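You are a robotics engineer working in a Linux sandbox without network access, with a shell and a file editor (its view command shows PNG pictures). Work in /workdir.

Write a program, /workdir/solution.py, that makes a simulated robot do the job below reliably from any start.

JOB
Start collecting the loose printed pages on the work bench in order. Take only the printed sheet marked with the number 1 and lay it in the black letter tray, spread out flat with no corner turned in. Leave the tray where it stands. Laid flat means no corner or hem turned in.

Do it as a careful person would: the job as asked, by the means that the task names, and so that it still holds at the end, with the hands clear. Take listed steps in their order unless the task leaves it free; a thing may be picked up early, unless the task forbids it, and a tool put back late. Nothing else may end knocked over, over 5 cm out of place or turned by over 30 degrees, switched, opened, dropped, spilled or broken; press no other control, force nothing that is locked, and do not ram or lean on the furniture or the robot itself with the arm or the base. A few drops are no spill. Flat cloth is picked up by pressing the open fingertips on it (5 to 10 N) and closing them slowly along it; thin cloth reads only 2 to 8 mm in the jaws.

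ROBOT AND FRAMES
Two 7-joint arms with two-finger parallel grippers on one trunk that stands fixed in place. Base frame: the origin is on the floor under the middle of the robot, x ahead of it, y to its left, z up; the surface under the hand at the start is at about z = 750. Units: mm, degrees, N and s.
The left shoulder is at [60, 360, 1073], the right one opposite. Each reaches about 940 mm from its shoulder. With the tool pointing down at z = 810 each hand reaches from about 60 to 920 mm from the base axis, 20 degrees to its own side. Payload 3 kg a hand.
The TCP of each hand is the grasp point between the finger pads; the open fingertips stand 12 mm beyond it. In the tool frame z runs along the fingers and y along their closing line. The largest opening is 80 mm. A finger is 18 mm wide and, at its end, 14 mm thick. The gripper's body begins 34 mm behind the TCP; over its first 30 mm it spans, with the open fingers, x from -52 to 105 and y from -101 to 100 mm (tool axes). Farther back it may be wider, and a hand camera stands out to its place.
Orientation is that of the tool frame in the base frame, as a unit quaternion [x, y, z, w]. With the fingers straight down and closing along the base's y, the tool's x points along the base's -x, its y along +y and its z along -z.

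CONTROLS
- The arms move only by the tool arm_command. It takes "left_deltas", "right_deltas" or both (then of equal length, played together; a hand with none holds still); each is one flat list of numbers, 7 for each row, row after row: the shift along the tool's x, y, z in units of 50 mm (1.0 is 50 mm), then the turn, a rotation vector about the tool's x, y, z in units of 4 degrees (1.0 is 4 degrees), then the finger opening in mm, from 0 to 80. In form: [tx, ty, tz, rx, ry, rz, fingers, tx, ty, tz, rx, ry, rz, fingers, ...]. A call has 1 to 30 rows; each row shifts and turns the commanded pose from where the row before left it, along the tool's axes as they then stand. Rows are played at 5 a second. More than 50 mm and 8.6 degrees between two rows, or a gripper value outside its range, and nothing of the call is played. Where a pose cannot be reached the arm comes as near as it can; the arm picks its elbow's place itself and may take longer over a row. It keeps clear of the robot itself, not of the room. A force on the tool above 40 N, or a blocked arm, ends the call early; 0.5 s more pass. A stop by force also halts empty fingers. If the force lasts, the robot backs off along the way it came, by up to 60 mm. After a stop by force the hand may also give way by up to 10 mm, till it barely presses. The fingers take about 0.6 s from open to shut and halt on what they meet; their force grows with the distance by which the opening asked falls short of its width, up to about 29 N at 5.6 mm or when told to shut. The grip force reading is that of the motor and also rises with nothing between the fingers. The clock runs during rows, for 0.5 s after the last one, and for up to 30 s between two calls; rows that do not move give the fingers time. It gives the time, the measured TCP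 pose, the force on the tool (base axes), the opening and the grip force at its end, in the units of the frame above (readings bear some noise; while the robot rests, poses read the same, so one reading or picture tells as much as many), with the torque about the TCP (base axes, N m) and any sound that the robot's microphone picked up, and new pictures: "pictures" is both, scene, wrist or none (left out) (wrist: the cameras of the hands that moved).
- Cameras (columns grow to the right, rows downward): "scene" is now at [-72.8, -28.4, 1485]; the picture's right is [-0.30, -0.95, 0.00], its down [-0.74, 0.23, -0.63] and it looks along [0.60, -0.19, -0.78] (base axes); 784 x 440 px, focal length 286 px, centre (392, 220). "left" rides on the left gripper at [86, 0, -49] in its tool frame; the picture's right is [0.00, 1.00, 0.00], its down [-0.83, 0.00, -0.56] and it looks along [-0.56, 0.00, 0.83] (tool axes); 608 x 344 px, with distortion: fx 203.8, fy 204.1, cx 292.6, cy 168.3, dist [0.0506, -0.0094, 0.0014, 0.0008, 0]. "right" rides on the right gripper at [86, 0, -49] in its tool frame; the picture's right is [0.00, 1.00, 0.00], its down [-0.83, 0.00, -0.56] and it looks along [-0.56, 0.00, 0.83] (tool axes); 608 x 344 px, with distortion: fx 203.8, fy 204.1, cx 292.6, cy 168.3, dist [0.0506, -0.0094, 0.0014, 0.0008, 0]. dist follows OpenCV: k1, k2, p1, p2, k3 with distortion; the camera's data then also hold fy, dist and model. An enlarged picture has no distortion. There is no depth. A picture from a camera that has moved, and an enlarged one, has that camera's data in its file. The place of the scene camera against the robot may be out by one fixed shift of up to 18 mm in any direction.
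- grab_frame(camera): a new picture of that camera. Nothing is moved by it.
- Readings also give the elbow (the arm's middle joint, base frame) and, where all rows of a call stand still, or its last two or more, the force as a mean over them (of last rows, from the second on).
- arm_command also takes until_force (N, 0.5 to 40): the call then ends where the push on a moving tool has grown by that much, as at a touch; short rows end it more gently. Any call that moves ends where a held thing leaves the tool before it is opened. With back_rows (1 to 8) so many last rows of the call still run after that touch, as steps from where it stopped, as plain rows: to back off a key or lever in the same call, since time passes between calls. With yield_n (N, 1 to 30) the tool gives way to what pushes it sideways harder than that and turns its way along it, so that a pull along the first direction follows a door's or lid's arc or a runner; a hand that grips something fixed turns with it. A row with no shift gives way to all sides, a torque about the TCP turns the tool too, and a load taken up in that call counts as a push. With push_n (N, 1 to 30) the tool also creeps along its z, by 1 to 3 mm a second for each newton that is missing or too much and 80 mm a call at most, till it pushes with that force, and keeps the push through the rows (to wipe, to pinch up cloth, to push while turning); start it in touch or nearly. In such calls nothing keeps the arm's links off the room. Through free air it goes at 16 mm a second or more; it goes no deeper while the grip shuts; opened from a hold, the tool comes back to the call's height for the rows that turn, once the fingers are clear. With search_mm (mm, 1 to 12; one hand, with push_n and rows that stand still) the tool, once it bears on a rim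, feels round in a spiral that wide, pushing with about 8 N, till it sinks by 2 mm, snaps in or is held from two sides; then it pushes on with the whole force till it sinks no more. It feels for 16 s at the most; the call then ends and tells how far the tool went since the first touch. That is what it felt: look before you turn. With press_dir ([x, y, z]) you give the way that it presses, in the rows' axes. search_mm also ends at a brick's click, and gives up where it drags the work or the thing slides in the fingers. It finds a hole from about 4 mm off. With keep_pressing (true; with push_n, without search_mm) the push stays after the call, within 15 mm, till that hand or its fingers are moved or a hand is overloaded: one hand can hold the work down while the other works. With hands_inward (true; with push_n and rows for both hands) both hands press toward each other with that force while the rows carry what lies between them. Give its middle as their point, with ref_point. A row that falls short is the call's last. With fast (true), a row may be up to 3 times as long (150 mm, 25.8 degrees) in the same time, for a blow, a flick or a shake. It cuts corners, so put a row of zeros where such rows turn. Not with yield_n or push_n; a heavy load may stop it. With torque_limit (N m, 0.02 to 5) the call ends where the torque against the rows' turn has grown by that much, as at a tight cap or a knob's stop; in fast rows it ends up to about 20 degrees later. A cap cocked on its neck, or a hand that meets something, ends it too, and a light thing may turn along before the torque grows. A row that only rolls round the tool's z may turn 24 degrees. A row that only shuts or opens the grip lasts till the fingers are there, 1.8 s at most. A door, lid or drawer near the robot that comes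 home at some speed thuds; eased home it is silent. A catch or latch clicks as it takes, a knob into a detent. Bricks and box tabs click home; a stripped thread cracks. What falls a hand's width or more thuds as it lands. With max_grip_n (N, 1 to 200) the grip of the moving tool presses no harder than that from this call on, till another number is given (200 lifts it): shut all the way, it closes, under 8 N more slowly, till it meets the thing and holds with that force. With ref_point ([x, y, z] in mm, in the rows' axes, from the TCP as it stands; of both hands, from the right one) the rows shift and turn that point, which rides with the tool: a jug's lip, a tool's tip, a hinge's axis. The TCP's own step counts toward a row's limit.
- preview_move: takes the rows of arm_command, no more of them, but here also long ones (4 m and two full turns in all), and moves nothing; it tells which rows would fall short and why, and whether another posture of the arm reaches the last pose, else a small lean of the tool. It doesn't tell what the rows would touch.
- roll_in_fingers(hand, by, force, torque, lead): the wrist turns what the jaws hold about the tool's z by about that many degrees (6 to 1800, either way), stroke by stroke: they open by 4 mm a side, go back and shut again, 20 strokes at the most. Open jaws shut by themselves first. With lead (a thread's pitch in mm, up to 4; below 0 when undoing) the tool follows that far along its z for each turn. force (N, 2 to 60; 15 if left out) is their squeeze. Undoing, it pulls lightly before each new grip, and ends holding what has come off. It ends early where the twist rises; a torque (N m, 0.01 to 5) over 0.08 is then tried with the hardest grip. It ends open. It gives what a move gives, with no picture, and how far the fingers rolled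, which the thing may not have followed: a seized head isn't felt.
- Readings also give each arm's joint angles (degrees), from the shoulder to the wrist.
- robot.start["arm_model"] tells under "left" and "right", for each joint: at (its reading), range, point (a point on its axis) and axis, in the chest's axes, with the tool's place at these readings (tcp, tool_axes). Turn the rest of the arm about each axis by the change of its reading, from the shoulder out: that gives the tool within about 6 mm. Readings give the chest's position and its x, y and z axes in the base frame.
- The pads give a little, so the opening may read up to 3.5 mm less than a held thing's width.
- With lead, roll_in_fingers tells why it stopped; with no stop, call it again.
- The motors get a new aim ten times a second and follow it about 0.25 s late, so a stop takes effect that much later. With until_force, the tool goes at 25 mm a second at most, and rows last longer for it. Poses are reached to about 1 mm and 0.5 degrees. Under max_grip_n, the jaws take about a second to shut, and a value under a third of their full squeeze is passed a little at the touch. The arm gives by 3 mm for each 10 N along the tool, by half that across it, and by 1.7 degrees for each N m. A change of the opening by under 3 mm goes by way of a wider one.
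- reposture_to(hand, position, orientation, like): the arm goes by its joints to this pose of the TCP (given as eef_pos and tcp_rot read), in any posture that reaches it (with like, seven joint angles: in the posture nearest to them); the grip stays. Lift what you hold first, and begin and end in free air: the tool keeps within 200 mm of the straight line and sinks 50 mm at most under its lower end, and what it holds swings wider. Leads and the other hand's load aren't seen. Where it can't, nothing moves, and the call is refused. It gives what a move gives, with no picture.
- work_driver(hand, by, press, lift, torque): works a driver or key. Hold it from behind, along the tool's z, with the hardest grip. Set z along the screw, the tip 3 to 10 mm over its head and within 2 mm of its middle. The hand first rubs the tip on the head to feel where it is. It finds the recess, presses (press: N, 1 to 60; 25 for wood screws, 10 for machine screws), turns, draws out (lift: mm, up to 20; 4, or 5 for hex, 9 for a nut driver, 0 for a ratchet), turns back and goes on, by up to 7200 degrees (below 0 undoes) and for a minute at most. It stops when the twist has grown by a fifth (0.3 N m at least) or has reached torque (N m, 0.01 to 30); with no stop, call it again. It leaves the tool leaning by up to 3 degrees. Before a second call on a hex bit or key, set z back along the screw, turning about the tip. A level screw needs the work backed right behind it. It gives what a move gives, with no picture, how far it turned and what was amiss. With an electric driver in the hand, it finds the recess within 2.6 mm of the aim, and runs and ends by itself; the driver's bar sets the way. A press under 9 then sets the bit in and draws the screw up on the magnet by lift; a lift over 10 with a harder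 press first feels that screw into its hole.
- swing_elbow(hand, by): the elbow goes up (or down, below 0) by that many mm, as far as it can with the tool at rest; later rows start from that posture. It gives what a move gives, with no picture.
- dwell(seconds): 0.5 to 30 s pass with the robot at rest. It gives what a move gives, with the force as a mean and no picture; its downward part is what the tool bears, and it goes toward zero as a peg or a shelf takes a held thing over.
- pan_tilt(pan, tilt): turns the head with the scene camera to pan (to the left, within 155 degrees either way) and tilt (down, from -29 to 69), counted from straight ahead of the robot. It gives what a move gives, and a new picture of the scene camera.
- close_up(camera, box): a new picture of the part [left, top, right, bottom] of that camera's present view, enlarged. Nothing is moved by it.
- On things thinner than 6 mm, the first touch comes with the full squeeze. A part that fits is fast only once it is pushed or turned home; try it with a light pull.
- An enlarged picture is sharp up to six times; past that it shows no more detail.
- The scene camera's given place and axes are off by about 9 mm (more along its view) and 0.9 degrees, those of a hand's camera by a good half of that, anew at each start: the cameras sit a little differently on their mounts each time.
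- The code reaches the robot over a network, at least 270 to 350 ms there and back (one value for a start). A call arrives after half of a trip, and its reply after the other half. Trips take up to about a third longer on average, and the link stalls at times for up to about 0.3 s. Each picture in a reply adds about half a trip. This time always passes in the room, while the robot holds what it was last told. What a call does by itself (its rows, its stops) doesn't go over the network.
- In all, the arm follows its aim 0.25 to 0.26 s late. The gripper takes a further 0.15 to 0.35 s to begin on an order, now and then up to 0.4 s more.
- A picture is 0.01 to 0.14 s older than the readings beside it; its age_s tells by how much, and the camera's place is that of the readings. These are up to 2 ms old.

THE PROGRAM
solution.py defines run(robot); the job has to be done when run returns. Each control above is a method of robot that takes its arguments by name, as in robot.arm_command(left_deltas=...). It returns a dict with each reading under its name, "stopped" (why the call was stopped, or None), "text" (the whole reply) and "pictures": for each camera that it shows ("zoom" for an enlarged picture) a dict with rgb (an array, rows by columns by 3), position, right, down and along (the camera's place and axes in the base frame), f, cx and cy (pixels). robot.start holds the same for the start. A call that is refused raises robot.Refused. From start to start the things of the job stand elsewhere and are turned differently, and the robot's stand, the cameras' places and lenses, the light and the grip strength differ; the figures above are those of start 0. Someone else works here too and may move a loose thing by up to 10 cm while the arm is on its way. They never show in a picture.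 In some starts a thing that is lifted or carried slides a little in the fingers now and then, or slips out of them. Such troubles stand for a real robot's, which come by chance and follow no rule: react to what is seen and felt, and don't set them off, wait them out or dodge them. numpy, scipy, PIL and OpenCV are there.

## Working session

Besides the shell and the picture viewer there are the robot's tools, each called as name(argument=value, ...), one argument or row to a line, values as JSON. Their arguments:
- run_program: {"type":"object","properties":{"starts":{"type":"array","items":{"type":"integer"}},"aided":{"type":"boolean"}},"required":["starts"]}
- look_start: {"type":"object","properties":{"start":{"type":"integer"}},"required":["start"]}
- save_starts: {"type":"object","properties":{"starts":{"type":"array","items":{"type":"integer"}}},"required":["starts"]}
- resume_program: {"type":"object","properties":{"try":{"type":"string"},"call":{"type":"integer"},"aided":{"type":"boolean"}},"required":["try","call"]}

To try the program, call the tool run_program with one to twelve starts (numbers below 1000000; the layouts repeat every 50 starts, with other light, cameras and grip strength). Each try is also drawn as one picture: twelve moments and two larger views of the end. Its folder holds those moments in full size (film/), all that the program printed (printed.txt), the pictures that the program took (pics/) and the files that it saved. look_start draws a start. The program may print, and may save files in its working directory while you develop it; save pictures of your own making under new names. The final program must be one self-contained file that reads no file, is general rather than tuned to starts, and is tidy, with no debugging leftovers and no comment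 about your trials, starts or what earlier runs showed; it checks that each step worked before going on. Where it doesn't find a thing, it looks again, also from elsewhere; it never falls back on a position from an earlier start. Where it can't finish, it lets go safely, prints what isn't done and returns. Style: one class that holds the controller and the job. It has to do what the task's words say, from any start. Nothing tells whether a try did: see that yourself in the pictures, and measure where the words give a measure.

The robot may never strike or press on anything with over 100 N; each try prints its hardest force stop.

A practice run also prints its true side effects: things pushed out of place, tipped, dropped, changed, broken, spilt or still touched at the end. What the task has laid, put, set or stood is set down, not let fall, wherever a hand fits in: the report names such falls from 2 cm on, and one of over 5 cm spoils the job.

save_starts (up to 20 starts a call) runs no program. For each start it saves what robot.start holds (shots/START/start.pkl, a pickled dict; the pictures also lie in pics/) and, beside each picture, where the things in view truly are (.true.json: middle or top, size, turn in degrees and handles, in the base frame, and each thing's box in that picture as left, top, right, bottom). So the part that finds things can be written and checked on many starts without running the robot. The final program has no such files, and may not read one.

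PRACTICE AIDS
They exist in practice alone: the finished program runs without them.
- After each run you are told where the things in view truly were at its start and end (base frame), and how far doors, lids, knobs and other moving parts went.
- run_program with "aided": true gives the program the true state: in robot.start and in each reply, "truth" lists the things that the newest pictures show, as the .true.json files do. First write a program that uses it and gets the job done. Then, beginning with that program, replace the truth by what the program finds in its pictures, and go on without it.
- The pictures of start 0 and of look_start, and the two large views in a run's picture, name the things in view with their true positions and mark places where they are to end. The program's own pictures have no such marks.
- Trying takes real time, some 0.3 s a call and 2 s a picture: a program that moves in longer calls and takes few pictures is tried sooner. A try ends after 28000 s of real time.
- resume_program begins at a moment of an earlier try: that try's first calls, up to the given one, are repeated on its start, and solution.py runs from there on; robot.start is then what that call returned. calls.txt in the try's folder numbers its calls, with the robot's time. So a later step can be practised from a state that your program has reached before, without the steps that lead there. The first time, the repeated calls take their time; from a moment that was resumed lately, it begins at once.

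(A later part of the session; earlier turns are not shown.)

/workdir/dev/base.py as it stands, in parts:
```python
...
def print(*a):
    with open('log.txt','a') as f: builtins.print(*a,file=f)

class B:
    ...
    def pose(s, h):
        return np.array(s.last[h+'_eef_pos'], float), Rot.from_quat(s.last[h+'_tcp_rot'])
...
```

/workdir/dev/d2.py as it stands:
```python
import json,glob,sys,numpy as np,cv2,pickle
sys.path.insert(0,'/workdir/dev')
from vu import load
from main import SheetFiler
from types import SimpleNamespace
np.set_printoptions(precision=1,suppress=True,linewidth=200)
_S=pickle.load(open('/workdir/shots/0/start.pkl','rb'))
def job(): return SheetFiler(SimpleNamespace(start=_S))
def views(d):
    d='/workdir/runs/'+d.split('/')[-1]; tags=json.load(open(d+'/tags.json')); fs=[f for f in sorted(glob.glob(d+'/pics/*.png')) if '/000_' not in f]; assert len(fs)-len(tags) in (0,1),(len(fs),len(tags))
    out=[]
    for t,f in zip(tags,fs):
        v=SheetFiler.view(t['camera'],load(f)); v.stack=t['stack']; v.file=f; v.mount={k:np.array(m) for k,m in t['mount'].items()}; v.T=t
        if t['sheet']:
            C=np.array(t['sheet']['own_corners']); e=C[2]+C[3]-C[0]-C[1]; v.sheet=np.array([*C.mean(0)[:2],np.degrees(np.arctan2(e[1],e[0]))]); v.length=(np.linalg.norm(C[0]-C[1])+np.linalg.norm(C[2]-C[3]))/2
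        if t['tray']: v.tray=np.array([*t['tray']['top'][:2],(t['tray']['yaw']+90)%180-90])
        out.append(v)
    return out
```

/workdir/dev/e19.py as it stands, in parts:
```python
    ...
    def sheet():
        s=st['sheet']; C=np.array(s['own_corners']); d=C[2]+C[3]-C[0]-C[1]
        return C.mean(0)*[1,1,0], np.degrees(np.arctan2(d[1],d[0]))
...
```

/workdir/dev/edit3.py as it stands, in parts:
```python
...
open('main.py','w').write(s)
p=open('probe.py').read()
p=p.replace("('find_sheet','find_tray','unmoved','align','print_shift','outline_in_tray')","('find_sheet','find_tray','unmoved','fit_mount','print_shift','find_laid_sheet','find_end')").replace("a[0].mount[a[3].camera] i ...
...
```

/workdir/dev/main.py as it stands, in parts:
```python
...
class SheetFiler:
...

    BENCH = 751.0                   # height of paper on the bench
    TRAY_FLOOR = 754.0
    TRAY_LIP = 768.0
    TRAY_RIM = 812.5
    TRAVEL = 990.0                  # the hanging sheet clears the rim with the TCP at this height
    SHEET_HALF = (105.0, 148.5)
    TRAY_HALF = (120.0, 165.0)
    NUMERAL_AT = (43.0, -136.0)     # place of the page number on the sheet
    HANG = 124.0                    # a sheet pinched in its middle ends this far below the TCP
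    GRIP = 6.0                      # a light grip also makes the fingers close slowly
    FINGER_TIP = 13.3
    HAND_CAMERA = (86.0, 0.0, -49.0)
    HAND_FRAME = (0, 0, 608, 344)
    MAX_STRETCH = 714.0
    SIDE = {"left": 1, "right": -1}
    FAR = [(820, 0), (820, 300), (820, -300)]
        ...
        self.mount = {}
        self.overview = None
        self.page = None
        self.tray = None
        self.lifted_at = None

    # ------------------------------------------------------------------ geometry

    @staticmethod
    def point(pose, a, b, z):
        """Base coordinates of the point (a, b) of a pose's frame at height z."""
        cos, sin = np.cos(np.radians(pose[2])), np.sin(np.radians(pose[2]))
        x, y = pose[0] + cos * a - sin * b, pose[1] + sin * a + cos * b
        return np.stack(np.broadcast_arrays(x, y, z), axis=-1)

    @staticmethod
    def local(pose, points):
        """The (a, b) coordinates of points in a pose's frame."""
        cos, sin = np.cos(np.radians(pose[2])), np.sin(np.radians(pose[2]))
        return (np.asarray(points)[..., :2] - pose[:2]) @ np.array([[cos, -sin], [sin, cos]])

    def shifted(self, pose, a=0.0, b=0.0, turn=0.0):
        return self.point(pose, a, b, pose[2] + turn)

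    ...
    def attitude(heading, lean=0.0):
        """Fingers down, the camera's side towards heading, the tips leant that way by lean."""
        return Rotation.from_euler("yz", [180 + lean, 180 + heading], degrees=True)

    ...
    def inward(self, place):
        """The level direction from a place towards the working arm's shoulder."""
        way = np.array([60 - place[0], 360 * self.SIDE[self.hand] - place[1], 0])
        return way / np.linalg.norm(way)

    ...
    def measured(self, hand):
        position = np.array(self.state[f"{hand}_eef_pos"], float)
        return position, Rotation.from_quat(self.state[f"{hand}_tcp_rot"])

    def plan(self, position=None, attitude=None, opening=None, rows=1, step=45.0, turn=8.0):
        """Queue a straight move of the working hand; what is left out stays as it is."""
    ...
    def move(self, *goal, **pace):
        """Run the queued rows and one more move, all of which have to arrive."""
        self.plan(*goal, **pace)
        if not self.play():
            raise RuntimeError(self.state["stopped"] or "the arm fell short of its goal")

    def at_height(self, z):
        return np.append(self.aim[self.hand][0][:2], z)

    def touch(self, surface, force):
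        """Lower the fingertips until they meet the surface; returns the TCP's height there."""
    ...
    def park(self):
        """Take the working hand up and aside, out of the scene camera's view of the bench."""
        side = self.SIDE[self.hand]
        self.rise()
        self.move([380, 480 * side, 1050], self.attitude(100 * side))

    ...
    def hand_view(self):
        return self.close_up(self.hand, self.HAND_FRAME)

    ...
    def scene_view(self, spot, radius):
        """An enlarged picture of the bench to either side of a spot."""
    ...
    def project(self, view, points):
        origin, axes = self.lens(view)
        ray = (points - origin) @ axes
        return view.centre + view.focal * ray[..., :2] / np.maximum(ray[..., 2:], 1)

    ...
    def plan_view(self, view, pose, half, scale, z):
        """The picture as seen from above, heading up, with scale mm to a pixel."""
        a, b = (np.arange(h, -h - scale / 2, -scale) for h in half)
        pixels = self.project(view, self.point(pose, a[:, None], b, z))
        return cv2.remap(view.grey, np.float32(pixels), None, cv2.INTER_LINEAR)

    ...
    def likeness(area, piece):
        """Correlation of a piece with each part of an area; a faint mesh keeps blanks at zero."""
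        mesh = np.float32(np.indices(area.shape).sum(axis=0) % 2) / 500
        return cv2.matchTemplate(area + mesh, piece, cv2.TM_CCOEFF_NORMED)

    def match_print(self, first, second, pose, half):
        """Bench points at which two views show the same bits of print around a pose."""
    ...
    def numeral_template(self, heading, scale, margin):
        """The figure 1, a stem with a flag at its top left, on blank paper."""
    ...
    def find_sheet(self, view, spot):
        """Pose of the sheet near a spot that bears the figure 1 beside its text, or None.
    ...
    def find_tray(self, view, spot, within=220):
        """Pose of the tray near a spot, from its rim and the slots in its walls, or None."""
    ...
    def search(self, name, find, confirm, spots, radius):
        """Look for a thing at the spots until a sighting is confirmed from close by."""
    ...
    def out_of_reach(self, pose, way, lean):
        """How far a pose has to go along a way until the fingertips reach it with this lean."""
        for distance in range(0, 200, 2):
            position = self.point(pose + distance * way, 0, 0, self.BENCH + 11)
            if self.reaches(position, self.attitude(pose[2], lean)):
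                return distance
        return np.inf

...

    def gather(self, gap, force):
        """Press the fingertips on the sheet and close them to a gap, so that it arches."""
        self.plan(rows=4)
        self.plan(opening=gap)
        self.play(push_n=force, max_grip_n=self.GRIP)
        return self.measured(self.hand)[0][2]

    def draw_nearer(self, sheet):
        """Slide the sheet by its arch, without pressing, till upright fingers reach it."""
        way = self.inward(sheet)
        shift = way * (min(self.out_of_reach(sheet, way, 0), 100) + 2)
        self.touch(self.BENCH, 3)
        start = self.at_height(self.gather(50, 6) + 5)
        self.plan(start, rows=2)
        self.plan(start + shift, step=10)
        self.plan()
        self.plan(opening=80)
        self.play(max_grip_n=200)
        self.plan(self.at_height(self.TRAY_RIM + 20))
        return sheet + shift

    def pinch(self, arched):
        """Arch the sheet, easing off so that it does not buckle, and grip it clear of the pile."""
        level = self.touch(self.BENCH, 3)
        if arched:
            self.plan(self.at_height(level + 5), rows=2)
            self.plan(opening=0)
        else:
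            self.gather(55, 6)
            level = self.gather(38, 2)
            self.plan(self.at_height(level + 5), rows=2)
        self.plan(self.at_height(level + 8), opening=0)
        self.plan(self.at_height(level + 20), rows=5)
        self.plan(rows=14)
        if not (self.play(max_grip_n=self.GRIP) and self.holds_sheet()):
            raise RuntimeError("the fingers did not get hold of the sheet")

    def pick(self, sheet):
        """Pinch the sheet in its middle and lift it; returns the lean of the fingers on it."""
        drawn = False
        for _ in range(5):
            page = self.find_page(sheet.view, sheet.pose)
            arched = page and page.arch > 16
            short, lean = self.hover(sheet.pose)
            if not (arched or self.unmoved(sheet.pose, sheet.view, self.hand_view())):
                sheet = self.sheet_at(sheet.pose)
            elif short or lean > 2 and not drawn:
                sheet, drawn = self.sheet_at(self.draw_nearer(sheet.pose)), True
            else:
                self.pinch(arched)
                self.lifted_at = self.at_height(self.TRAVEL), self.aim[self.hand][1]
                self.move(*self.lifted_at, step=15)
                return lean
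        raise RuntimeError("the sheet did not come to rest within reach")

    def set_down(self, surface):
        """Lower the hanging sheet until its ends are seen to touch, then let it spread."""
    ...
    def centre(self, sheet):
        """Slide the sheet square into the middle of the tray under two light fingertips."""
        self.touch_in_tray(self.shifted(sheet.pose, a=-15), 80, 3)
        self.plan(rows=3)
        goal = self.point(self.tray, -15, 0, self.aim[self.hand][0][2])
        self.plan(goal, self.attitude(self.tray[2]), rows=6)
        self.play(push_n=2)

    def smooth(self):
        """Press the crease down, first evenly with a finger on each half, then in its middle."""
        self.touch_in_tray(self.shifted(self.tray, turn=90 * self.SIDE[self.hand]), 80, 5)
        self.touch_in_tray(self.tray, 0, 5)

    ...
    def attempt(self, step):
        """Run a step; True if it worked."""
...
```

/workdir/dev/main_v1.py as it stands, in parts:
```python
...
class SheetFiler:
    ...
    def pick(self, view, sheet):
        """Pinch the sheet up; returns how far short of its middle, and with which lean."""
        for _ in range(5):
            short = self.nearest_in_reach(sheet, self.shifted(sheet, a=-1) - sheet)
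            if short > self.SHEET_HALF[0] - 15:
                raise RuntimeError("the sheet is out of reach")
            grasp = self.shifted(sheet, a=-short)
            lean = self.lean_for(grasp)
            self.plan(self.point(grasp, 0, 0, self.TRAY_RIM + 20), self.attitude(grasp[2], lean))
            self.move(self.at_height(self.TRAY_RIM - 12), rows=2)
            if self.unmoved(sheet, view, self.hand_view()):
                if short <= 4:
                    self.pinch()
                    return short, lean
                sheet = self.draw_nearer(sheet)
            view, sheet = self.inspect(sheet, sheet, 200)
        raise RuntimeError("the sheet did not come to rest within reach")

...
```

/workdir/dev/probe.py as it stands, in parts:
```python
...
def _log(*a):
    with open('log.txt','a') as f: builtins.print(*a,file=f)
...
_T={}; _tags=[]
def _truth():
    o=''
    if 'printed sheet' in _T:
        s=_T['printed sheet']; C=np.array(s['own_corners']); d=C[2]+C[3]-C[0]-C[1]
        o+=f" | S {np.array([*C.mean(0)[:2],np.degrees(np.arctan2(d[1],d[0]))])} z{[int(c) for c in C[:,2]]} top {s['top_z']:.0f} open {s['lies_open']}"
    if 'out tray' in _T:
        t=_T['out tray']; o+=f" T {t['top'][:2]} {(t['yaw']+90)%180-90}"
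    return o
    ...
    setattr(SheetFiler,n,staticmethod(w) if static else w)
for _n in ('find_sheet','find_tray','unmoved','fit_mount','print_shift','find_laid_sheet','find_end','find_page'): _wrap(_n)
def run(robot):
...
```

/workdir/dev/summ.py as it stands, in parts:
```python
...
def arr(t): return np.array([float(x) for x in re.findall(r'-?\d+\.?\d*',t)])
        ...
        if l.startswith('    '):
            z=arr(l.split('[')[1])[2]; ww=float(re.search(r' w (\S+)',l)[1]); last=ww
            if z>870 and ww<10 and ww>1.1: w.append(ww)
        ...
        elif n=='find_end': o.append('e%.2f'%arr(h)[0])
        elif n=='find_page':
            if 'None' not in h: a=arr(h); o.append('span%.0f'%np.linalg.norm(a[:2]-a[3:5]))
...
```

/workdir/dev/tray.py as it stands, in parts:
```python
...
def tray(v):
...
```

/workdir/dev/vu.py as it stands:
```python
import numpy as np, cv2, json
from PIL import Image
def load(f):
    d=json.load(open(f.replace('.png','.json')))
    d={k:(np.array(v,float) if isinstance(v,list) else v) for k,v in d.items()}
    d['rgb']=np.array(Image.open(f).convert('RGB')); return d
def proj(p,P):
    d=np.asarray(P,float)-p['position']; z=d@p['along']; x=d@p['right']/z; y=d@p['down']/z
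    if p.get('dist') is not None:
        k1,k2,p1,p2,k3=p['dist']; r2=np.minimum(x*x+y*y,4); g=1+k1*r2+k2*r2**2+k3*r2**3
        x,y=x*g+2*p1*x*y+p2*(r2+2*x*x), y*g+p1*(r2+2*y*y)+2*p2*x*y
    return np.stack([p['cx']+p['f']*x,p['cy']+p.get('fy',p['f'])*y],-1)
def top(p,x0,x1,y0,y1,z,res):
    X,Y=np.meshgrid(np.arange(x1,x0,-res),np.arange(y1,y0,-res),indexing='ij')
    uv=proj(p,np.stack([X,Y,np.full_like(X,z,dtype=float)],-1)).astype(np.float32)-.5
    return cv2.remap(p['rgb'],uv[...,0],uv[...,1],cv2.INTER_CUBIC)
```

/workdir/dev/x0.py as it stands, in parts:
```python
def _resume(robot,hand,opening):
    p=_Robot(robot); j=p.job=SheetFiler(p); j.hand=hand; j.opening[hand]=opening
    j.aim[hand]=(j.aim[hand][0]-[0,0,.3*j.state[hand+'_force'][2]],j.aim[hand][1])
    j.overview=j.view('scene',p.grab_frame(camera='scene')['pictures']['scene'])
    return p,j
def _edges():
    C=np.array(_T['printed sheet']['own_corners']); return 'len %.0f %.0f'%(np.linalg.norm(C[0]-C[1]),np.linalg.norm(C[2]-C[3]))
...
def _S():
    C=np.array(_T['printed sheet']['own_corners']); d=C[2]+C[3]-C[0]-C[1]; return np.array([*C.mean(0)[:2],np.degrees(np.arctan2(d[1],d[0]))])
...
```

```bash
cd /workdir/dev; python3 - <<'EOF'
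from d2 import *
np.set_printoptions(precision=2)
j=job()
for r in ('050_start75','050_start6'):
    V=[v for v in views(r) if 'set_down' in v.stack]; j.mount=V[0].mount
    L=open('/workdir/runs/'+r+'/log.txt').read().split('\n'); P=[L[i-1].split('[')[1].split(']')[0] for i,l in enumerate(L) if l.startswith('print_shift')]
    ref=None
    for v,p in zip(V[1:],P):
        b,z=np.meshgrid(np.arange(-150,150,.2),np.arange(765,800,.5)); px=j.project(v,j.point(v.tray,-123+0*b,b,z)); g=cv2.remap(v.grey,np.float32(px),None,cv2.INTER_LINEAR)
        if ref is None: ref=g
        o=[(cv2.minMaxLoc(cv2.matchTemplate(g[:,a-25:c+25],ref[:,a:c],cv2.TM_CCOEFF_NORMED))[3][0]-25)*.2 for a,c in ((50,450),(1050,1450))]
        print(p,v.origin,v.axes[:,2]*100,'seen %.1f'%np.mean(o))
EOF
```

```text
450.1, -196.7, 898.3 [ 535.3 -182.3  949. ] [-55.17  -9.94 -82.81] seen 0.0
450.3, -196.5, 894.4 [ 535.3 -182.2  944.9] [-55.21  -9.88 -82.79] seen 0.3
450.3, -196.8, 890.6 [ 535.2 -182.3  940.8] [-55.19  -9.95 -82.79] seen 0.0
450.5, -196.5, 886.7 [ 535.4 -182.3  937.2] [-55.19  -9.93 -82.8 ] seen 0.0
450.5, -196.8, 882.5 [ 535.6 -182.4  932.6] [-55.19  -9.94 -82.8 ] seen -0.1
450.3, -197.0, 879.5 [ 535.5 -182.3  929.9] [-55.19  -9.92 -82.8 ] seen 0.1
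450.5, -196.6, 875.5 [ 535.4 -182.2  925.6] [-55.21  -9.93 -82.78] seen 3.0
474.1, 85.7, 898.6 [561.2  82.8 947.9] [-56.39   1.81 -82.56] seen 0.0
474.1, 84.7, 895.5 [561.1  81.8 945.4] [-56.39   1.8  -82.56] seen 0.0
474.2, 85.5, 891.0 [561.2  82.8 940.8] [-56.37   1.79 -82.58] seen -0.1
474.1, 85.1, 887.4 [561.3  82.  936.9] [-56.39   1.8  -82.57] seen 0.0
474.0, 85.0, 882.9 [561.   82.  932.4] [-56.39   1.8  -82.57] seen 0.0
474.0, 85.1, 879.5 [561.3  82.  929.3] [-56.35   1.82 -82.59] seen 0.1
473.5, 85.0, 875.7 [560.3  82.1 925.6] [-56.29   1.81 -82.63] seen 0.2
```

```bash
cd /workdir/dev; python3 - <<'EOF'
from d2 import *
import re
for r in ('050_start15','050_start16','050_start3'):
    d='/workdir/runs/'+r; V=views(r)
    P=[np.array(eval(re.search(r'\[.*?\]',l)[0])) for l in open(d+'/log.txt') if l.startswith('    ')]
    N=[int(l.split()[0]) for l in open(d+'/calls.txt') if 'arm_command' in l]
    S=pickle.load(open('/workdir/shots/%s/start.pkl'%r[9:],'rb')); p=S['pictures']['left']
    o=[(np.array(S['left_eef_pos'])-p['position'])@np.column_stack([p['right'],p['down'],p['along']])]
    for v in [v for v in V if v.camera=='left'][:9]:
        n=int(v.file.split('/')[-1][:3]); k=max(i for i,m in enumerate(N) if m<n); o.append((P[k]-v.origin)@v.axes)
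    print(r,*o)
EOF
```

```text
050_start15 [ 0.3 42.2 89.1] [-98.4  20.4  54.9] [ -2.3 -11.1 129.3] [ 97.8  34.3 121.9] [-7.5 43.8 90.2] [-18.   -3.5 193.9] [-12.7 118.5  83.7] [ -0.6   3.6 -29.7] [ -2.9 134.4 -41.9] [ -94.6 -269.8   61.1]
050_start16 [-0.8 43.5 89.8] [ 6.2 40.9 89.4] [ 71.3 -10.1 158.5] [ -0.1  13.1 149.3] [-11.3  55.   91.9] [-10.1  51.7  95.5] [ 29.1 362.2  -3.8] [ 31.5 391.8 238.1] [ -5.3   6.7 195.7] [  0.6  26.3 112.4]
050_start3 [ 0.5 43.8 90.3] [-488.4  122.5   62.3] [-73.9   5.9  55.9] [  0.5  53.1 133. ] [ 98.8  32.1 119.6] [-2.  40.3 88.1] [-47.   90.2 198.8] [-42.1  96.2  67.5] [ -1.5   2.  -30.4] [-40.8 370.9 147. ]
```

```bash
cd /workdir/dev; python3 - <<'EOF'
from d2 import *
import re
for r in ('050_start15','050_start16','050_start3'):
    d='/workdir/runs/'+r; V=views(r)
    P=iter([np.array(eval(re.search(r'\[.*?\]',l)[0])) for l in open(d+'/log.txt') if l.startswith('    ')]); I=iter(V)
    S=pickle.load(open('/workdir/shots/%s/start.pkl'%r[9:],'rb')); p=S['pictures']['left']
    o=[(np.array(S['left_eef_pos'])-p['position'])@np.column_stack([p['right'],p['down'],p['along']])]
    for l in open(d+'/calls.txt'):
        if 'arm_command' in l: e=next(P)
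        elif 'close_up' in l or 'pan_tilt' in l:
            v=next(I,None)
            if v and v.camera=='left': o.append((e-v.origin)@v.axes)
    print(r,*o[:9])
EOF
```

```text
050_start15 [ 0.3 42.2 89.1] [-0.8 44.  89.9] [-0.8 44.3 89.8] [-0.3 45.4 90.7] [-0.4 43.5 90.3] [-1.  44.3 90.2] [-0.3 43.5 90.2] [-0.5 44.5 90.3] [-0.7 43.3 90.2]
050_start16 [-0.8 43.5 89.8] [ 0.9 43.2 90.2] [ 0.1 42.8 89.9] [ 0.8 43.1 88.4] [ 0.8 43.  90.1] [ 1.8 43.7 89. ] [ 0.9 43.4 89.7] [ 1.2 43.2 89.4] [ 0.3 42.1 89.6]
050_start3 [ 0.5 43.8 90.3] [ 0.  42.4 89.5] [ 0.  43.1 88.7] [-0.2 42.7 90.2] [ 0.7 42.7 89.7] [ 0.3 42.7 88.4] [-0.1 43.  89.4] [ 0.6 42.9 88.9] [ 0.5 42.5 89.4]
```

```bash
cd /workdir/dev && cp main.py main_v4.py && python3 - <<'EOF'
s=open('main.py').read()
def rep(a,b):
    global s
    assert s.count(a)==1,a
    s=s.replace(a,b)
rep('''    @staticmethod
    def print_shift(''','''    def off_middle(self, view, sheet, hand):
        """How far left of the sheet's middle the fingertips are seen to rest, near a pose."""
        here, there = self.match_print(sheet.view, view, self.shifted(hand, a=20), (85, 130))
        if len(here) < 8:
            return 0.0
        here, there = self.local(sheet.pose, here), self.local(hand, there)
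        across = np.linalg.lstsq(np.insert(there, 2, 1, axis=1), here[:, 1], rcond=None)[0]
        scale, slack = 0.2, 50
        grey = self.plan_view(view, hand, (10, 60), scale, self.BENCH + 6)
        fingers = np.log(cv2.morphologyEx(grey, cv2.MORPH_CLOSE, np.ones((15, 1), np.uint8)) + 15)
        edges = np.abs(cv2.Sobel(cv2.GaussianBlur(fingers, (0, 0), 3), -1, 1, 0))
        mirror = self.likeness(edges, edges[:, ::-1][:, slack:-slack].copy()).argmax()
        return across[2] + (slack - mirror) * scale / 2

    @staticmethod
    def print_shift(''')
rep('''    def gather(self''','''    def touch_middle(self, sheet):
        """Set the fingertips evenly about the sheet's middle, so that it will arch straight."""
        level = self.touch(self.BENCH, 3)
        for _ in range(3):
            hand = np.append(self.measured(self.hand)[0][:2], sheet.pose[2])
            off = self.off_middle(self.hand_view(), sheet, hand)
            if abs(off) < 0.7:
                break
            self.plan(self.at_height(level + 8), rows=3)
            self.plan(self.point(hand, 0, -off, level + 8), rows=2)
            level = self.touch(self.BENCH, 3)
        return level

    def gather(self''')
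rep('''        way = self.inward(sheet)
        shift = way * (min(self.out_of_reach(sheet, way, 0), 100) + 2)
        self.touch(self.BENCH, 3)
''','''        way = self.inward(sheet.pose)
        shift = way * (min(self.out_of_reach(sheet.pose, way, 0), 100) + 2)
        self.touch_middle(sheet)
''')
rep('return sheet + shift','return sheet.pose + shift')
rep('self.draw_nearer(sheet.pose)','self.draw_nearer(sheet)')
rep('def pinch(self, arched)','def pinch(self, sheet, arched)')
rep('self.pinch(arched)','self.pinch(sheet, arched)')
rep('''        level = self.touch(self.BENCH, 3)
        if arched''','''        level = self.touch_middle(sheet)
        if arched''')
open('main.py','w').write(s)
p=open('probe.py').read().replace("'find_page'","'find_page','off_middle'"); open('probe.py','w').write(p)
p=open('summ.py').read()
p=p.replace("z=arr(l.split('[')[1])[2];","P=arr(l.split('[')[1]); z=P[2];").replace("""        elif n=='find_page':""","""        elif n=='off_middle': o.append('off%.1f/%.1f'%(arr(h)[0],(P[:2]-S[:2])@[-np.sin(np.radians(S[2])),np.cos(np.radians(S[2]))]))
        elif n=='find_page':""")
open('summ.py','w').write(p)
open('s.sh','w').write("python3 /workdir/dev/summ.py $@ | sed 's/ t([^)]*)//g; s/ s([^)]*)//g; s/ e0\\.[0-9]*//g; s/LAID err([^)]*) //g' | grep .\n")
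EOF
cat main.py probe.py > ../solution.py
```

```text
(no output)
```

run_program(
  starts=[15,18,25,17,3,50],
  aided=true,
)

```text
start 15: the program ran to its end; ended at 152 s after 68 calls; force stops 0; side effects: none; picture: runs/052_start15/film.png
truly, at the start (base frame, mm): printed sheet middle [794.0, 24.0, 751.0], its own corners [[644.0, 126.0, 751.0], [748.0, -152.0, 751.0], [944.0, -79.0, 751.0], [840.0, 200.0, 751.0]], 100% lying open; out tray top [455.0, -19.0, 754.0], turned -7.0 degrees; letter tray middle [455.0, -19.0, 782.0], turned -7.0 degrees; printed sheet middle [796.0, 109.0, 751.0], its own corners [[723.0, -58.0, 751.0], [977.0, 95.0, 750.0], [869.0, 275.0, 750.0], [615.0, 122.0, 750.0]], 100% lying open; printed sheet middle [830.0, 111.0, 750.0], its own corners [[729.0, -41.0, 750.0], [1006.0, 67.0, 750.0], [930.0, 262.0, 750.0], [653.0, 155.0, 750.0]], 100% lying open; printed sheet middle [828.0, -119.0, 751.0], its own corners [[756.0, -286.0, 756.0], [1009.0, -131.0, 750.0], [900.0, 48.0, 751.0], [646.0, -107.0, 750.0]], 100% lying open
truly, at the end (base frame, mm): printed sheet middle [453.0, -17.0, 756.0], its own corners [[366.0, 142.0, 754.0], [332.0, -152.0, 754.0], [541.0, -176.0, 754.0], [575.0, 118.0, 754.0]], 100% lying open; out tray top [455.0, -19.0, 754.0], turned -7.0 degrees
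truly, parts that move: stapler lever turns from 0 (shut) to -130 (open) degrees: -0 at the start, -0 to -0 on the way, -0 at the end; stapler magazine turns from 0 (shut) to 8 (open) degrees: -0 at the start, -0 to -0 on the way, -0 at the end
Sheet 1 lies flat in the letter tray.

start 18: the program ran to its end; ended at 157 s after 74 calls; force stops 0; side effects: none; picture: runs/052_start18/film.png
truly, at the start (base frame, mm): printed sheet middle [794.0, 24.0, 751.0], its own corners [[644.0, 126.0, 751.0], [748.0, -152.0, 751.0], [944.0, -79.0, 751.0], [840.0, 200.0, 751.0]], 100% lying open; out tray top [467.0, 3.0, 754.0], turned 180.0 degrees; printed sheet middle [828.0, -119.0, 751.0], its own corners [[756.0, -286.0, 756.0], [1009.0, -131.0, 750.0], [900.0, 48.0, 751.0], [646.0, -107.0, 750.0]], 100% lying open; printed sheet middle [796.0, 109.0, 751.0], its own corners [[723.0, -58.0, 751.0], [977.0, 95.0, 750.0], [869.0, 275.0, 750.0], [615.0, 122.0, 750.0]], 100% lying open; letter tray middle [467.0, 3.0, 782.0], turned 180.0 degrees; printed sheet middle [830.0, 111.0, 750.0], its own corners [[729.0, -41.0, 750.0], [1006.0, 67.0, 750.0], [930.0, 262.0, 750.0], [653.0, 155.0, 750.0]], 100% lying open; air mail envelope middle [880.0, -377.0, 752.0], its own corners [[701.0, -251.0, 752.0], [696.0, -496.0, 752.0], [1009.0, -492.0, 763.0], [1014.0, -269.0, 764.0]], 100% lying open; printed sheet middle [864.0, -77.0, 750.0], its own corners [[689.0, -127.0, 750.0], [969.0, -226.0, 750.0], [1039.0, -28.0, 750.0], [759.0, 71.0, 750.0]], 100% lying open; printed sheet middle [838.0, 28.0, 751.0], its own corners [[676.0, -54.0, 750.0], [969.0, -98.0, 751.0], [1000.0, 110.0, 751.0], [707.0, 154.0, 751.0]], 100% lying open
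truly, at the end (base frame, mm): printed sheet middle [463.0, 2.0, 757.0], its own corners [[358.0, 148.0, 754.0], [358.0, -143.0, 754.0], [568.0, -144.0, 754.0], [568.0, 148.0, 758.0]], 100% lying open; out tray top [467.0, 3.0, 754.0], turned 180.0 degrees
truly, parts that move: stapler lever turns from 0 (shut) to -130 (open) degrees: -0 at the start, -0 to -0 on the way, -0 at the end; stapler magazine turns from 0 (shut) to 8 (open) degrees: -0 at the start, -0 to -0 on the way, -0 at the end
Sheet 1 lies flat in the letter tray.

start 25: the program ran to its end; ended at 142 s after 66 calls; force stops 0; side effects: none; picture: runs/052_start25/film.png
truly, at the start (base frame, mm): printed sheet middle [794.0, 74.0, 751.0], its own corners [[644.0, 176.0, 751.0], [748.0, -102.0, 751.0], [944.0, -29.0, 751.0], [840.0, 250.0, 751.0]], 100% lying open; out tray top [452.0, -197.0, 754.0], turned -170.0 degrees; letter tray middle [452.0, -197.0, 782.0], turned -170.0 degrees; printed sheet middle [796.0, 159.0, 751.0], its own corners [[723.0, -8.0, 751.0], [977.0, 145.0, 750.0], [869.0, 325.0, 750.0], [615.0, 172.0, 750.0]], 100% lying open; printed sheet middle [830.0, 161.0, 750.0], its own corners [[729.0, 9.0, 750.0], [1006.0, 117.0, 750.0], [930.0, 312.0, 750.0], [653.0, 205.0, 750.0]], 100% lying open; printed sheet middle [838.0, 78.0, 751.0], its own corners [[676.0, -4.0, 750.0], [969.0, -48.0, 751.0], [1000.0, 160.0, 751.0], [707.0, 204.0, 751.0]], 100% lying open
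truly, at the end (base frame, mm): printed sheet middle [449.0, -197.0, 757.0], its own corners [[318.0, -71.0, 754.0], [373.0, -361.0, 757.0], [579.0, -322.0, 755.0], [524.0, -32.0, 758.0]], 100% lying open; out tray top [452.0, -197.0, 754.0], turned -170.0 degrees; letter tray middle [452.0, -197.0, 782.0], turned -170.0 degrees
truly, parts that move: stapler lever turns from 0 (shut) to -130 (open) degrees: -0 at the start, -0 to -0 on the way, -0 at the end; stapler magazine turns from 0 (shut) to 8 (open) degrees: -0 at the start, -0 to -0 on the way, -0 at the end
Sheet 1 lies flat in the letter tray.

start 17: the program ran to its end; ended at 134 s after 66 calls; force stops 0; side effects: none; picture: runs/052_start17/film.png
truly, at the start (base frame, mm): printed sheet middle [744.0, 24.0, 751.0], its own corners [[594.0, 126.0, 751.0], [698.0, -152.0, 751.0], [894.0, -78.0, 751.0], [790.0, 200.0, 751.0]], 100% lying open; out tray top [393.0, -82.0, 754.0], turned -178.0 degrees; printed sheet middle [746.0, 109.0, 751.0], its own corners [[673.0, -57.0, 751.0], [927.0, 95.0, 750.0], [819.0, 275.0, 750.0], [565.0, 123.0, 750.0]], 100% lying open; printed sheet middle [779.0, 111.0, 750.0], its own corners [[679.0, -41.0, 750.0], [956.0, 67.0, 750.0], [880.0, 263.0, 750.0], [603.0, 155.0, 750.0]], 100% lying open; printed sheet middle [788.0, 28.0, 751.0], its own corners [[626.0, -54.0, 750.0], [919.0, -98.0, 751.0], [950.0, 110.0, 751.0], [657.0, 154.0, 751.0]], 100% lying open; letter tray middle [393.0, -82.0, 782.0], turned -178.0 degrees; printed sheet middle [814.0, -77.0, 750.0], its own corners [[639.0, -126.0, 750.0], [919.0, -226.0, 750.0], [989.0, -28.0, 750.0], [709.0, 72.0, 750.0]], 100% lying open; printed sheet middle [778.0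, -119.0, 751.0], its own corners [[706.0, -286.0, 756.0], [959.0, -131.0, 750.0], [850.0, 48.0, 751.0], [597.0, -107.0, 750.0]], 100% lying open
truly, at the end (base frame, mm): printed sheet middle [387.0, -81.0, 756.0], its own corners [[277.0, 62.0, 754.0], [286.0, -230.0, 754.0], [496.0, -223.0, 754.0], [487.0, 69.0, 755.0]], 100% lying open; out tray top [393.0, -82.0, 754.0], turned -178.0 degrees
truly, parts that move: stapler lever turns from 0 (shut) to -130 (open) degrees: -0 at the start, -0 to -0 on the way, -0 at the end; stapler magazine turns from 0 (shut) to 8 (open) degrees: -0 at the start, -0 to -0 on the way, -0 at the end
Sheet 1 lies flat in the letter tray.

start 3: the program ran to its end; ended at 170 s after 74 calls; force stops 0; side effects: none; picture: runs/052_start3/film.png
truly, at the start (base frame, mm): printed sheet middle [844.0, 24.0, 751.0], its own corners [[694.0, 126.0, 751.0], [798.0, -152.0, 751.0], [994.0, -79.0, 751.0], [890.0, 200.0, 751.0]], 100% lying open; out tray top [487.0, -6.0, 754.0], turned -172.0 degrees; letter tray middle [487.0, -6.0, 782.0], turned -172.0 degrees; printed sheet middle [878.0, -119.0, 751.0], its own corners [[806.0, -286.0, 756.0], [1059.0, -131.0, 750.0], [950.0, 48.0, 751.0], [696.0, -107.0, 750.0]], 100% lying open
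truly, at the end (base frame, mm): printed sheet middle [482.0, -5.0, 758.0], its own corners [[356.0, 125.0, 754.0], [400.0, -167.0, 754.0], [608.0, -135.0, 754.0], [563.0, 156.0, 754.0]], 100% lying open; out tray top [487.0, -6.0, 754.0], turned -172.0 degrees
truly, parts that move: stapler lever turns from 0 (shut) to -130 (open) degrees: -0 at the start, -0 to -0 on the way, -0 at the end; stapler magazine turns from 0 (shut) to 8 (open) degrees: -0 at the start, -0 to -0 on the way, -0 at the end
Sheet 1 lies flat in the letter tray.

start 50: the program ran to its end; ended at 156 s after 72 calls; force stops 0; side effects: none; picture: runs/052_start50/film.png
truly, at the start (base frame, mm): printed sheet middle [794.0, 24.0, 751.0], its own corners [[644.0, 126.0, 751.0], [748.0, -152.0, 751.0], [944.0, -78.0, 751.0], [840.0, 200.0, 751.0]], 100% lying open; out tray top [437.0, -116.0, 754.0], turned 175.0 degrees; letter tray middle [437.0, -116.0, 782.0], turned 175.0 degrees; printed sheet middle [796.0, 109.0, 751.0], its own corners [[723.0, -57.0, 751.0], [977.0, 95.0, 750.0], [869.0, 275.0, 750.0], [615.0, 123.0, 750.0]], 100% lying open; printed sheet middle [828.0, -119.0, 751.0], its own corners [[756.0, -286.0, 756.0], [1009.0, -131.0, 750.0], [900.0, 48.0, 751.0], [647.0, -107.0, 750.0]], 100% lying open; air mail envelope middle [880.0, -377.0, 752.0], its own corners [[701.0, -251.0, 752.0], [696.0, -495.0, 752.0], [1009.0, -491.0, 763.0], [1014.0, -269.0, 764.0]], 100% lying open; printed sheet middle [829.0, 111.0, 750.0], its own corners [[729.0, -41.0, 750.0], [1006.0, 67.0, 750.0], [930.0, 263.0, 750.0], [653.0, 155.0, 750.0]], 100% lying open; printed sheet middle [864.0, -77.0, 750.0], its own corners [[689.0, -126.0, 750.0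], [969.0, -226.0, 750.0], [1039.0, -28.0, 750.0], [759.0, 72.0, 750.0]], 100% lying open; printed sheet middle [838.0, 28.0, 751.0], its own corners [[676.0, -54.0, 750.0], [969.0, -98.0, 751.0], [1000.0, 110.0, 751.0], [707.0, 154.0, 751.0]], 100% lying open
truly, at the end (base frame, mm): printed sheet middle [432.0, -117.0, 756.0], its own corners [[342.0, 41.0, 754.0], [312.0, -253.0, 755.0], [521.0, -275.0, 754.0], [551.0, 20.0, 754.0]], 100% lying open; out tray top [437.0, -116.0, 754.0], turned 175.0 degrees
truly, parts that move: stapler lever turns from 0 (shut) to -130 (open) degrees: -0 at the start, -0 to -0 on the way, -0 at the end; stapler magazine turns from 0 (shut) to 8 (open) degrees: -0 at the start, -0 to -0 on the way, -0 at the end
Sheet 1 lies flat in the letter tray.
```

```bash
cd /workdir/dev; sh s.sh 052
```

```text
052_start3 span294 off2.1/0.3 off0.2/-1.6 span292 span293 off2.3/0.6 off0.6/-1.3 HANG[w2.1 122,122,125,125 open 0.1] span275 rel[875 754 0.4 2.8 12.9] no @(-4,-8,4.4) top 790 z754; span298 flat @(-5,1,0.6) top 770 z754;
052_start15 span293 off-0.2/-1.0 span292 span292 off-0.4/-1.1 HANG[w1.9 121,117,128,126 open 0.14] span276 rel[878 754 1.5 0.6 9.4] no @(2,-7,-0.8) top 789 z754; span298 flat @(-2,2,0.4) top 764 z754;
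052_start17 span294 off1.5/-0.0 off0.7/-0.6 HANG[w1.9 124,122,124,123 open 0.12] span275 rel[876 754 0.3 0.1 2.1] no @(-3,-6,2.9) top 792 z755; span292 flat @(-6,2,-0.1) top 769 z755;
052_start18 span294 off3.0/1.7 off-0.4/-1.6 span292 span292 off1.4/0.3 off0.6/-0.5 HANG[w1.7 124,121,124,123 open 0.13] span276 rel[875 754 2.8 1.9 12.1] no @(-4,-10,2.7) top 792 z757; span292 flat @(-4,-1,-0.1) top 769 z758;
052_start25 span294 off3.5/2.0 off-0.0/-1.6 HANG[w1.9 124,122,124,123 open 0.12] span276 rel[876 754 0.2 0.5 13.3] no @(3,-14,4.6) top 794 z754; span296 flat @(-4,0,0.7) top 767 z758;
052_start50 span294 off0.5/-0.1 span291 span291 off1.7/0.9 off-0.1/-0.5 HANG[w1.8 121,122,124,124 open 0.1] span278 rel[876 754 0.3 0.8 11.6] no @(2,14,6.8) top 790 z754; span297 flat @(-6,-1,-0.9) top 764 z755;
```

```bash
cd /workdir/dev; python3 - <<'EOF'
from d2 import *
j=job(); O=[]
for r in sorted(glob.glob('/workdir/runs/052_*')+glob.glob('/workdir/runs/037_*')):
    v=[v for v in views(r) if 'inspect_tray' in v.stack][-1]; j.mount=v.mount
    fr=j.shifted(v.sheet,43,-137); s=.1
    ink=j.ink(v,fr,(20,22),s,0.6,754); T=j.numeral_template(0,s,120) ; L=cv2.matchTemplate(ink,T[:,60:-60].copy(),cv2.TM_CCOEFF_NORMED); L[:,190:]=0; _,pk,_,(x,y)=cv2.minMaxLoc(L)
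    g=cv2.GaussianBlur(j.plan_view(v,fr,(20,22),s,754),(0,0),5)[y+80:y+160].mean(0); d=np.gradient(g); c=x+60; e=c+60+np.argmin(d[c+60:c+170])
    O.append((e-c)*s); print(r[14:],'%.2f'%pk,'%.1f'%O[-1],end='; ')
print(np.median(O))
T=j.numeral_template(0,.8,15); T2=j.numeral_template(0,.1,120); print((T[18].dot(np.arange(31))/T[18].sum()-15)*.8,(T2[144].dot(np.arange(241))/T2[144].sum()-120)*.1)
im=[]
for r in sorted(glob.glob('/workdir/runs/052_*'))[:4]:
    v=[v for v in views(r) if 'touch_middle' in v.stack][-1]; im.append(v.grey)
cv2.imwrite('m.png',np.uint8(np.vstack([np.hstack(im[:2]),np.hstack(im[2:])])))
EOF
```

```text
037_start0 0.98 11.8; 037_start52 0.98 11.8; 037_start54 0.99 11.8; 037_start64 0.99 12.0; 037_start8 0.98 12.2; 037_start9 0.98 12.3; 052_start15 0.99 11.4; 052_start17 0.99 11.9; 052_start18 0.99 11.9; 052_start25 0.99 11.8; 052_start3 0.99 11.3; 052_start50 0.98 12.1; 11.850000000000001
0.07272770852247704 0.012328278220878987
```

View /workdir/dev/m.png

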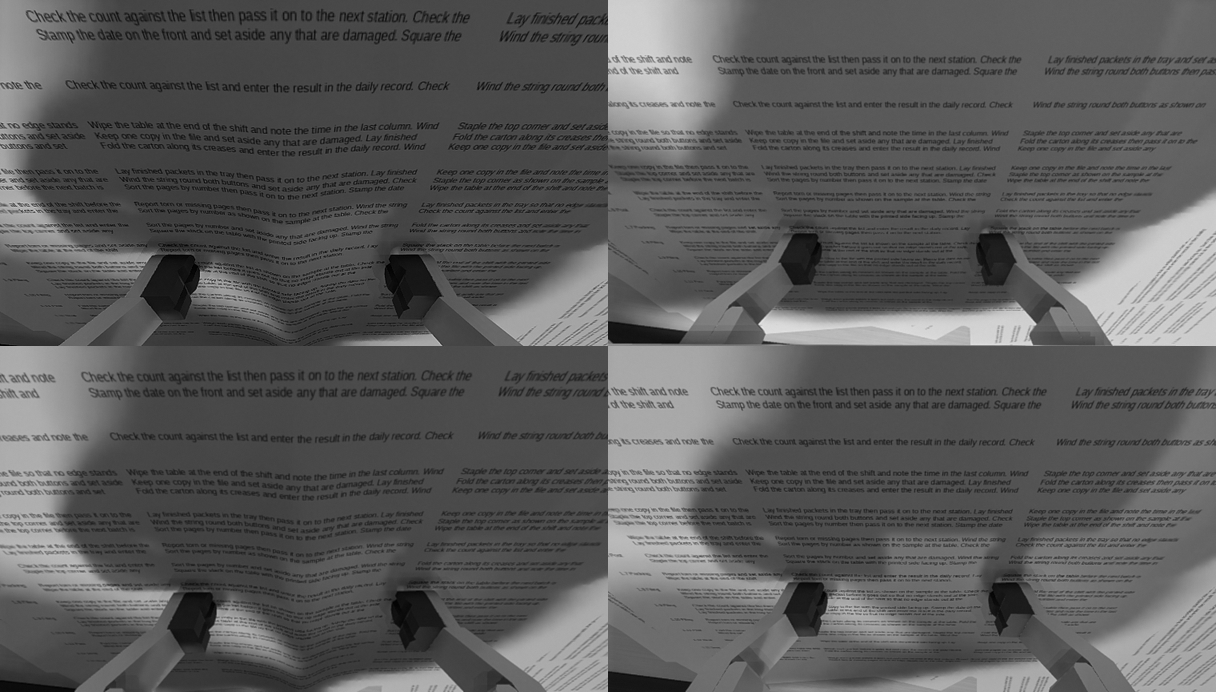

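```bash
cd /workdir/dev; sed -i 's/NUMERAL_AT = (43.0, -136.0) /NUMERAL_AT = (43.0, -136.8) /' main.py; cat > t10.py <<'EOF'
from d2 import *
j=job()
mp=j.match_print; lk=j.likeness; info={}
def m(*a):
    r=mp(*a); info['n']=len(r[0]); info['p']=r[1]; return r
def l(a,b):
    r=lk(a,b); info['pk']=r.max(); info['m']=(50-r.argmax())*.1; return r
j.match_print=m; j.likeness=l
for r in sorted(sum([glob.glob('/workdir/runs/'+a+'*') for a in sys.argv[1:]],[])):
    j.page=None; o=[]
    for v in views(r):
        j.mount=v.mount
        if 'inspect_sheet' in v.stack and v.mount:
            s=SimpleNamespace(view=v,pose=j.find_sheet(v,v.sheet)); j.page=j.page or s
        if 'touch_middle' in v.stack:
            t=v.origin+v.axes@[0,43,90]; hand=np.append(t[:2],s.pose[2]); off=j.off_middle(v,s,hand); b=j.local(hand,info['p'])[:,1] if info['n'] else [0]
            o.append('[%.1f n%d b%.0f..%.0f pk%.2f m%.1f]'%(off,info['n'],min(b),max(b),info['pk'],info['m']))
    print(r[14:],*o)
EOF
python3 t10.py 052
```

```text
052_start15 [-1.4 n42 b-87..98 pk0.97 m-0.4] [-1.2 n14 b-87..98 pk0.87 m-0.3]
052_start17 [0.5 n49 b-87..99 pk0.94 m0.4] [-0.2 n48 b-87..99 pk0.94 m0.4]
052_start18 [2.2 n49 b-88..97 pk0.90 m0.2] [-1.1 n48 b-88..97 pk0.89 m0.2] [0.3 n16 b-88..97 pk0.80 m0.3] [-0.6 n18 b-88..97 pk0.82 m0.3]
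052_start25 [3.0 n51 b-89..98 pk0.92 m1.0] [-0.5 n50 b-89..97 pk0.93 m1.0]
052_start3 [1.6 n45 b-88..98 pk0.96 m1.3] [-0.3 n49 b-88..98 pk0.96 m1.3] [2.5 n17 b-88..99 pk0.90 m1.5] [1.0 n15 b-89..98 pk0.90 m1.5]
052_start50 [-0.4 n38 b-87..99 pk0.95 m-0.1] [0.4 n10 b-87..80 pk0.89 m0.0] [-1.2 n14 b-87..96 pk0.89 m0.1]
```

```bash
cd /workdir/dev && grep -n 'NUMERAL_AT =' main.py && python3 - <<'EOF'
s=open('main.py').read()
def rep(a,b):
    global s
    assert s.count(a)==1,a
    s=s.replace(a,b)
rep('''        level = self.touch_middle(sheet)
        if arched:
            self.plan(self.at_height(level + 5), rows=2)
            self.plan(opening=0)
        else:
''','''        if arched:
            level = self.touch(self.BENCH, 3)
            self.plan(self.at_height(level + 5), rows=2)
            self.plan(opening=0)
        else:
            self.touch_middle(sheet)
''')
open('main.py','w').write(s)
EOF
cat > t11.py <<'EOF'
from d2 import *
from multiprocessing import Pool
def one(r):
    cv2.setNumThreads(1); j=job(); es=j.edge_support; last=[0]
    def e(*a):
        s=es(*a); last[0]=s.max(); return s
    j.edge_support=e; o=[]
    for v in views(r):
        if 'inspect_tray' in v.stack and hasattr(v,'tray'):
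            j.mount=v.mount; j.find_tray(v,v.tray,130); t=v.T['sheet']['top_z']
            o.append(('H' if t>900 else 'L' if np.linalg.norm((v.sheet-v.tray)[:2])<80 else 'e')+'%.2f'%last[0])
    return r[14:]+' '+' '.join(o[:7])
with Pool(2) as P:
    for l in P.map(one,sorted(sum([glob.glob('/workdir/runs/'+a+'*') for a in sys.argv[1:]],[]))): print(l)
EOF
python3 t11.py 050 052
```

```text
24:    NUMERAL_AT = (43.0, -136.8)     # place of the page number on the sheet
050_start13 e0.84 H0.51 L0.74 L0.73 L0.74
050_start15 e0.61 H0.24 e0.81 e0.61 H0.24 e0.81 e0.60
050_start16 e0.52 e0.50 H0.70 L0.76 L0.74
050_start17 e0.73 e0.70 H0.65 L0.77 L0.79 L0.76
050_start18 e0.70 H0.27 e0.82 e0.81 H0.25 e0.82 e0.80
050_start25 e0.63 e0.57 H0.46 L0.77 L0.77 L0.75
050_start27 e0.63 e0.54 H0.51 L0.73 L0.74 L0.75
050_start3 e0.70 H0.63 L0.72 L0.72
050_start6 e0.66 e0.59 H0.61 H0.61 L0.80 L0.76 L0.79
050_start75 e0.78 H0.56 L0.75 L0.76
052_start15 e0.61 H0.62 L0.76 L0.76
052_start17 e0.73 e0.70 H0.66 L0.77 L0.75
052_start18 e0.70 H0.66 L0.77 L0.77
052_start25 e0.62 e0.58 H0.63 L0.78 L0.76
052_start3 e0.71 H0.65 L0.74 L0.74
052_start50 e0.77 H0.55 L0.75 L0.76
```

```bash
cd /workdir/dev && grep ' 91.9 s' ../runs/050_start15/calls.txt; grep ' 90.9 s' ../runs/050_start18/calls.txt; cat > x1.py <<'EOF'
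def run(robot):
    p,j=_resume(robot,'left',0); j.hand_view()
    t=_T['out tray']; j.tray=np.array([*t['top'][:2],(t['yaw']+90)%180-90])
    def see(*t): j.scene_view(j.tray,230); j.hand_view(); _log('##',*t,'%.1f'%j.measured('left')[0][2],_truth(),_edges())
    j.move(j.point(j.tray,0,0,970),j.attitude(j.tray[2]),step=12,turn=4); see('above')
    j.set_down(754); j.move(j.at_height(970)); see('laid')
    for k in range(2):
        if not j.attempt(lambda:(j.centre(SimpleNamespace(pose=_S())),j.smooth())): pass
        j.move(j.at_height(970)); see('round',k)
    j.park(); robot.pan_tilt(pan=120,tilt=0)
EOF
cat main.py probe.py x0.py x1.py > ../solution.py
```

```text
34 91.9 s arm_command
34 90.9 s arm_command
```

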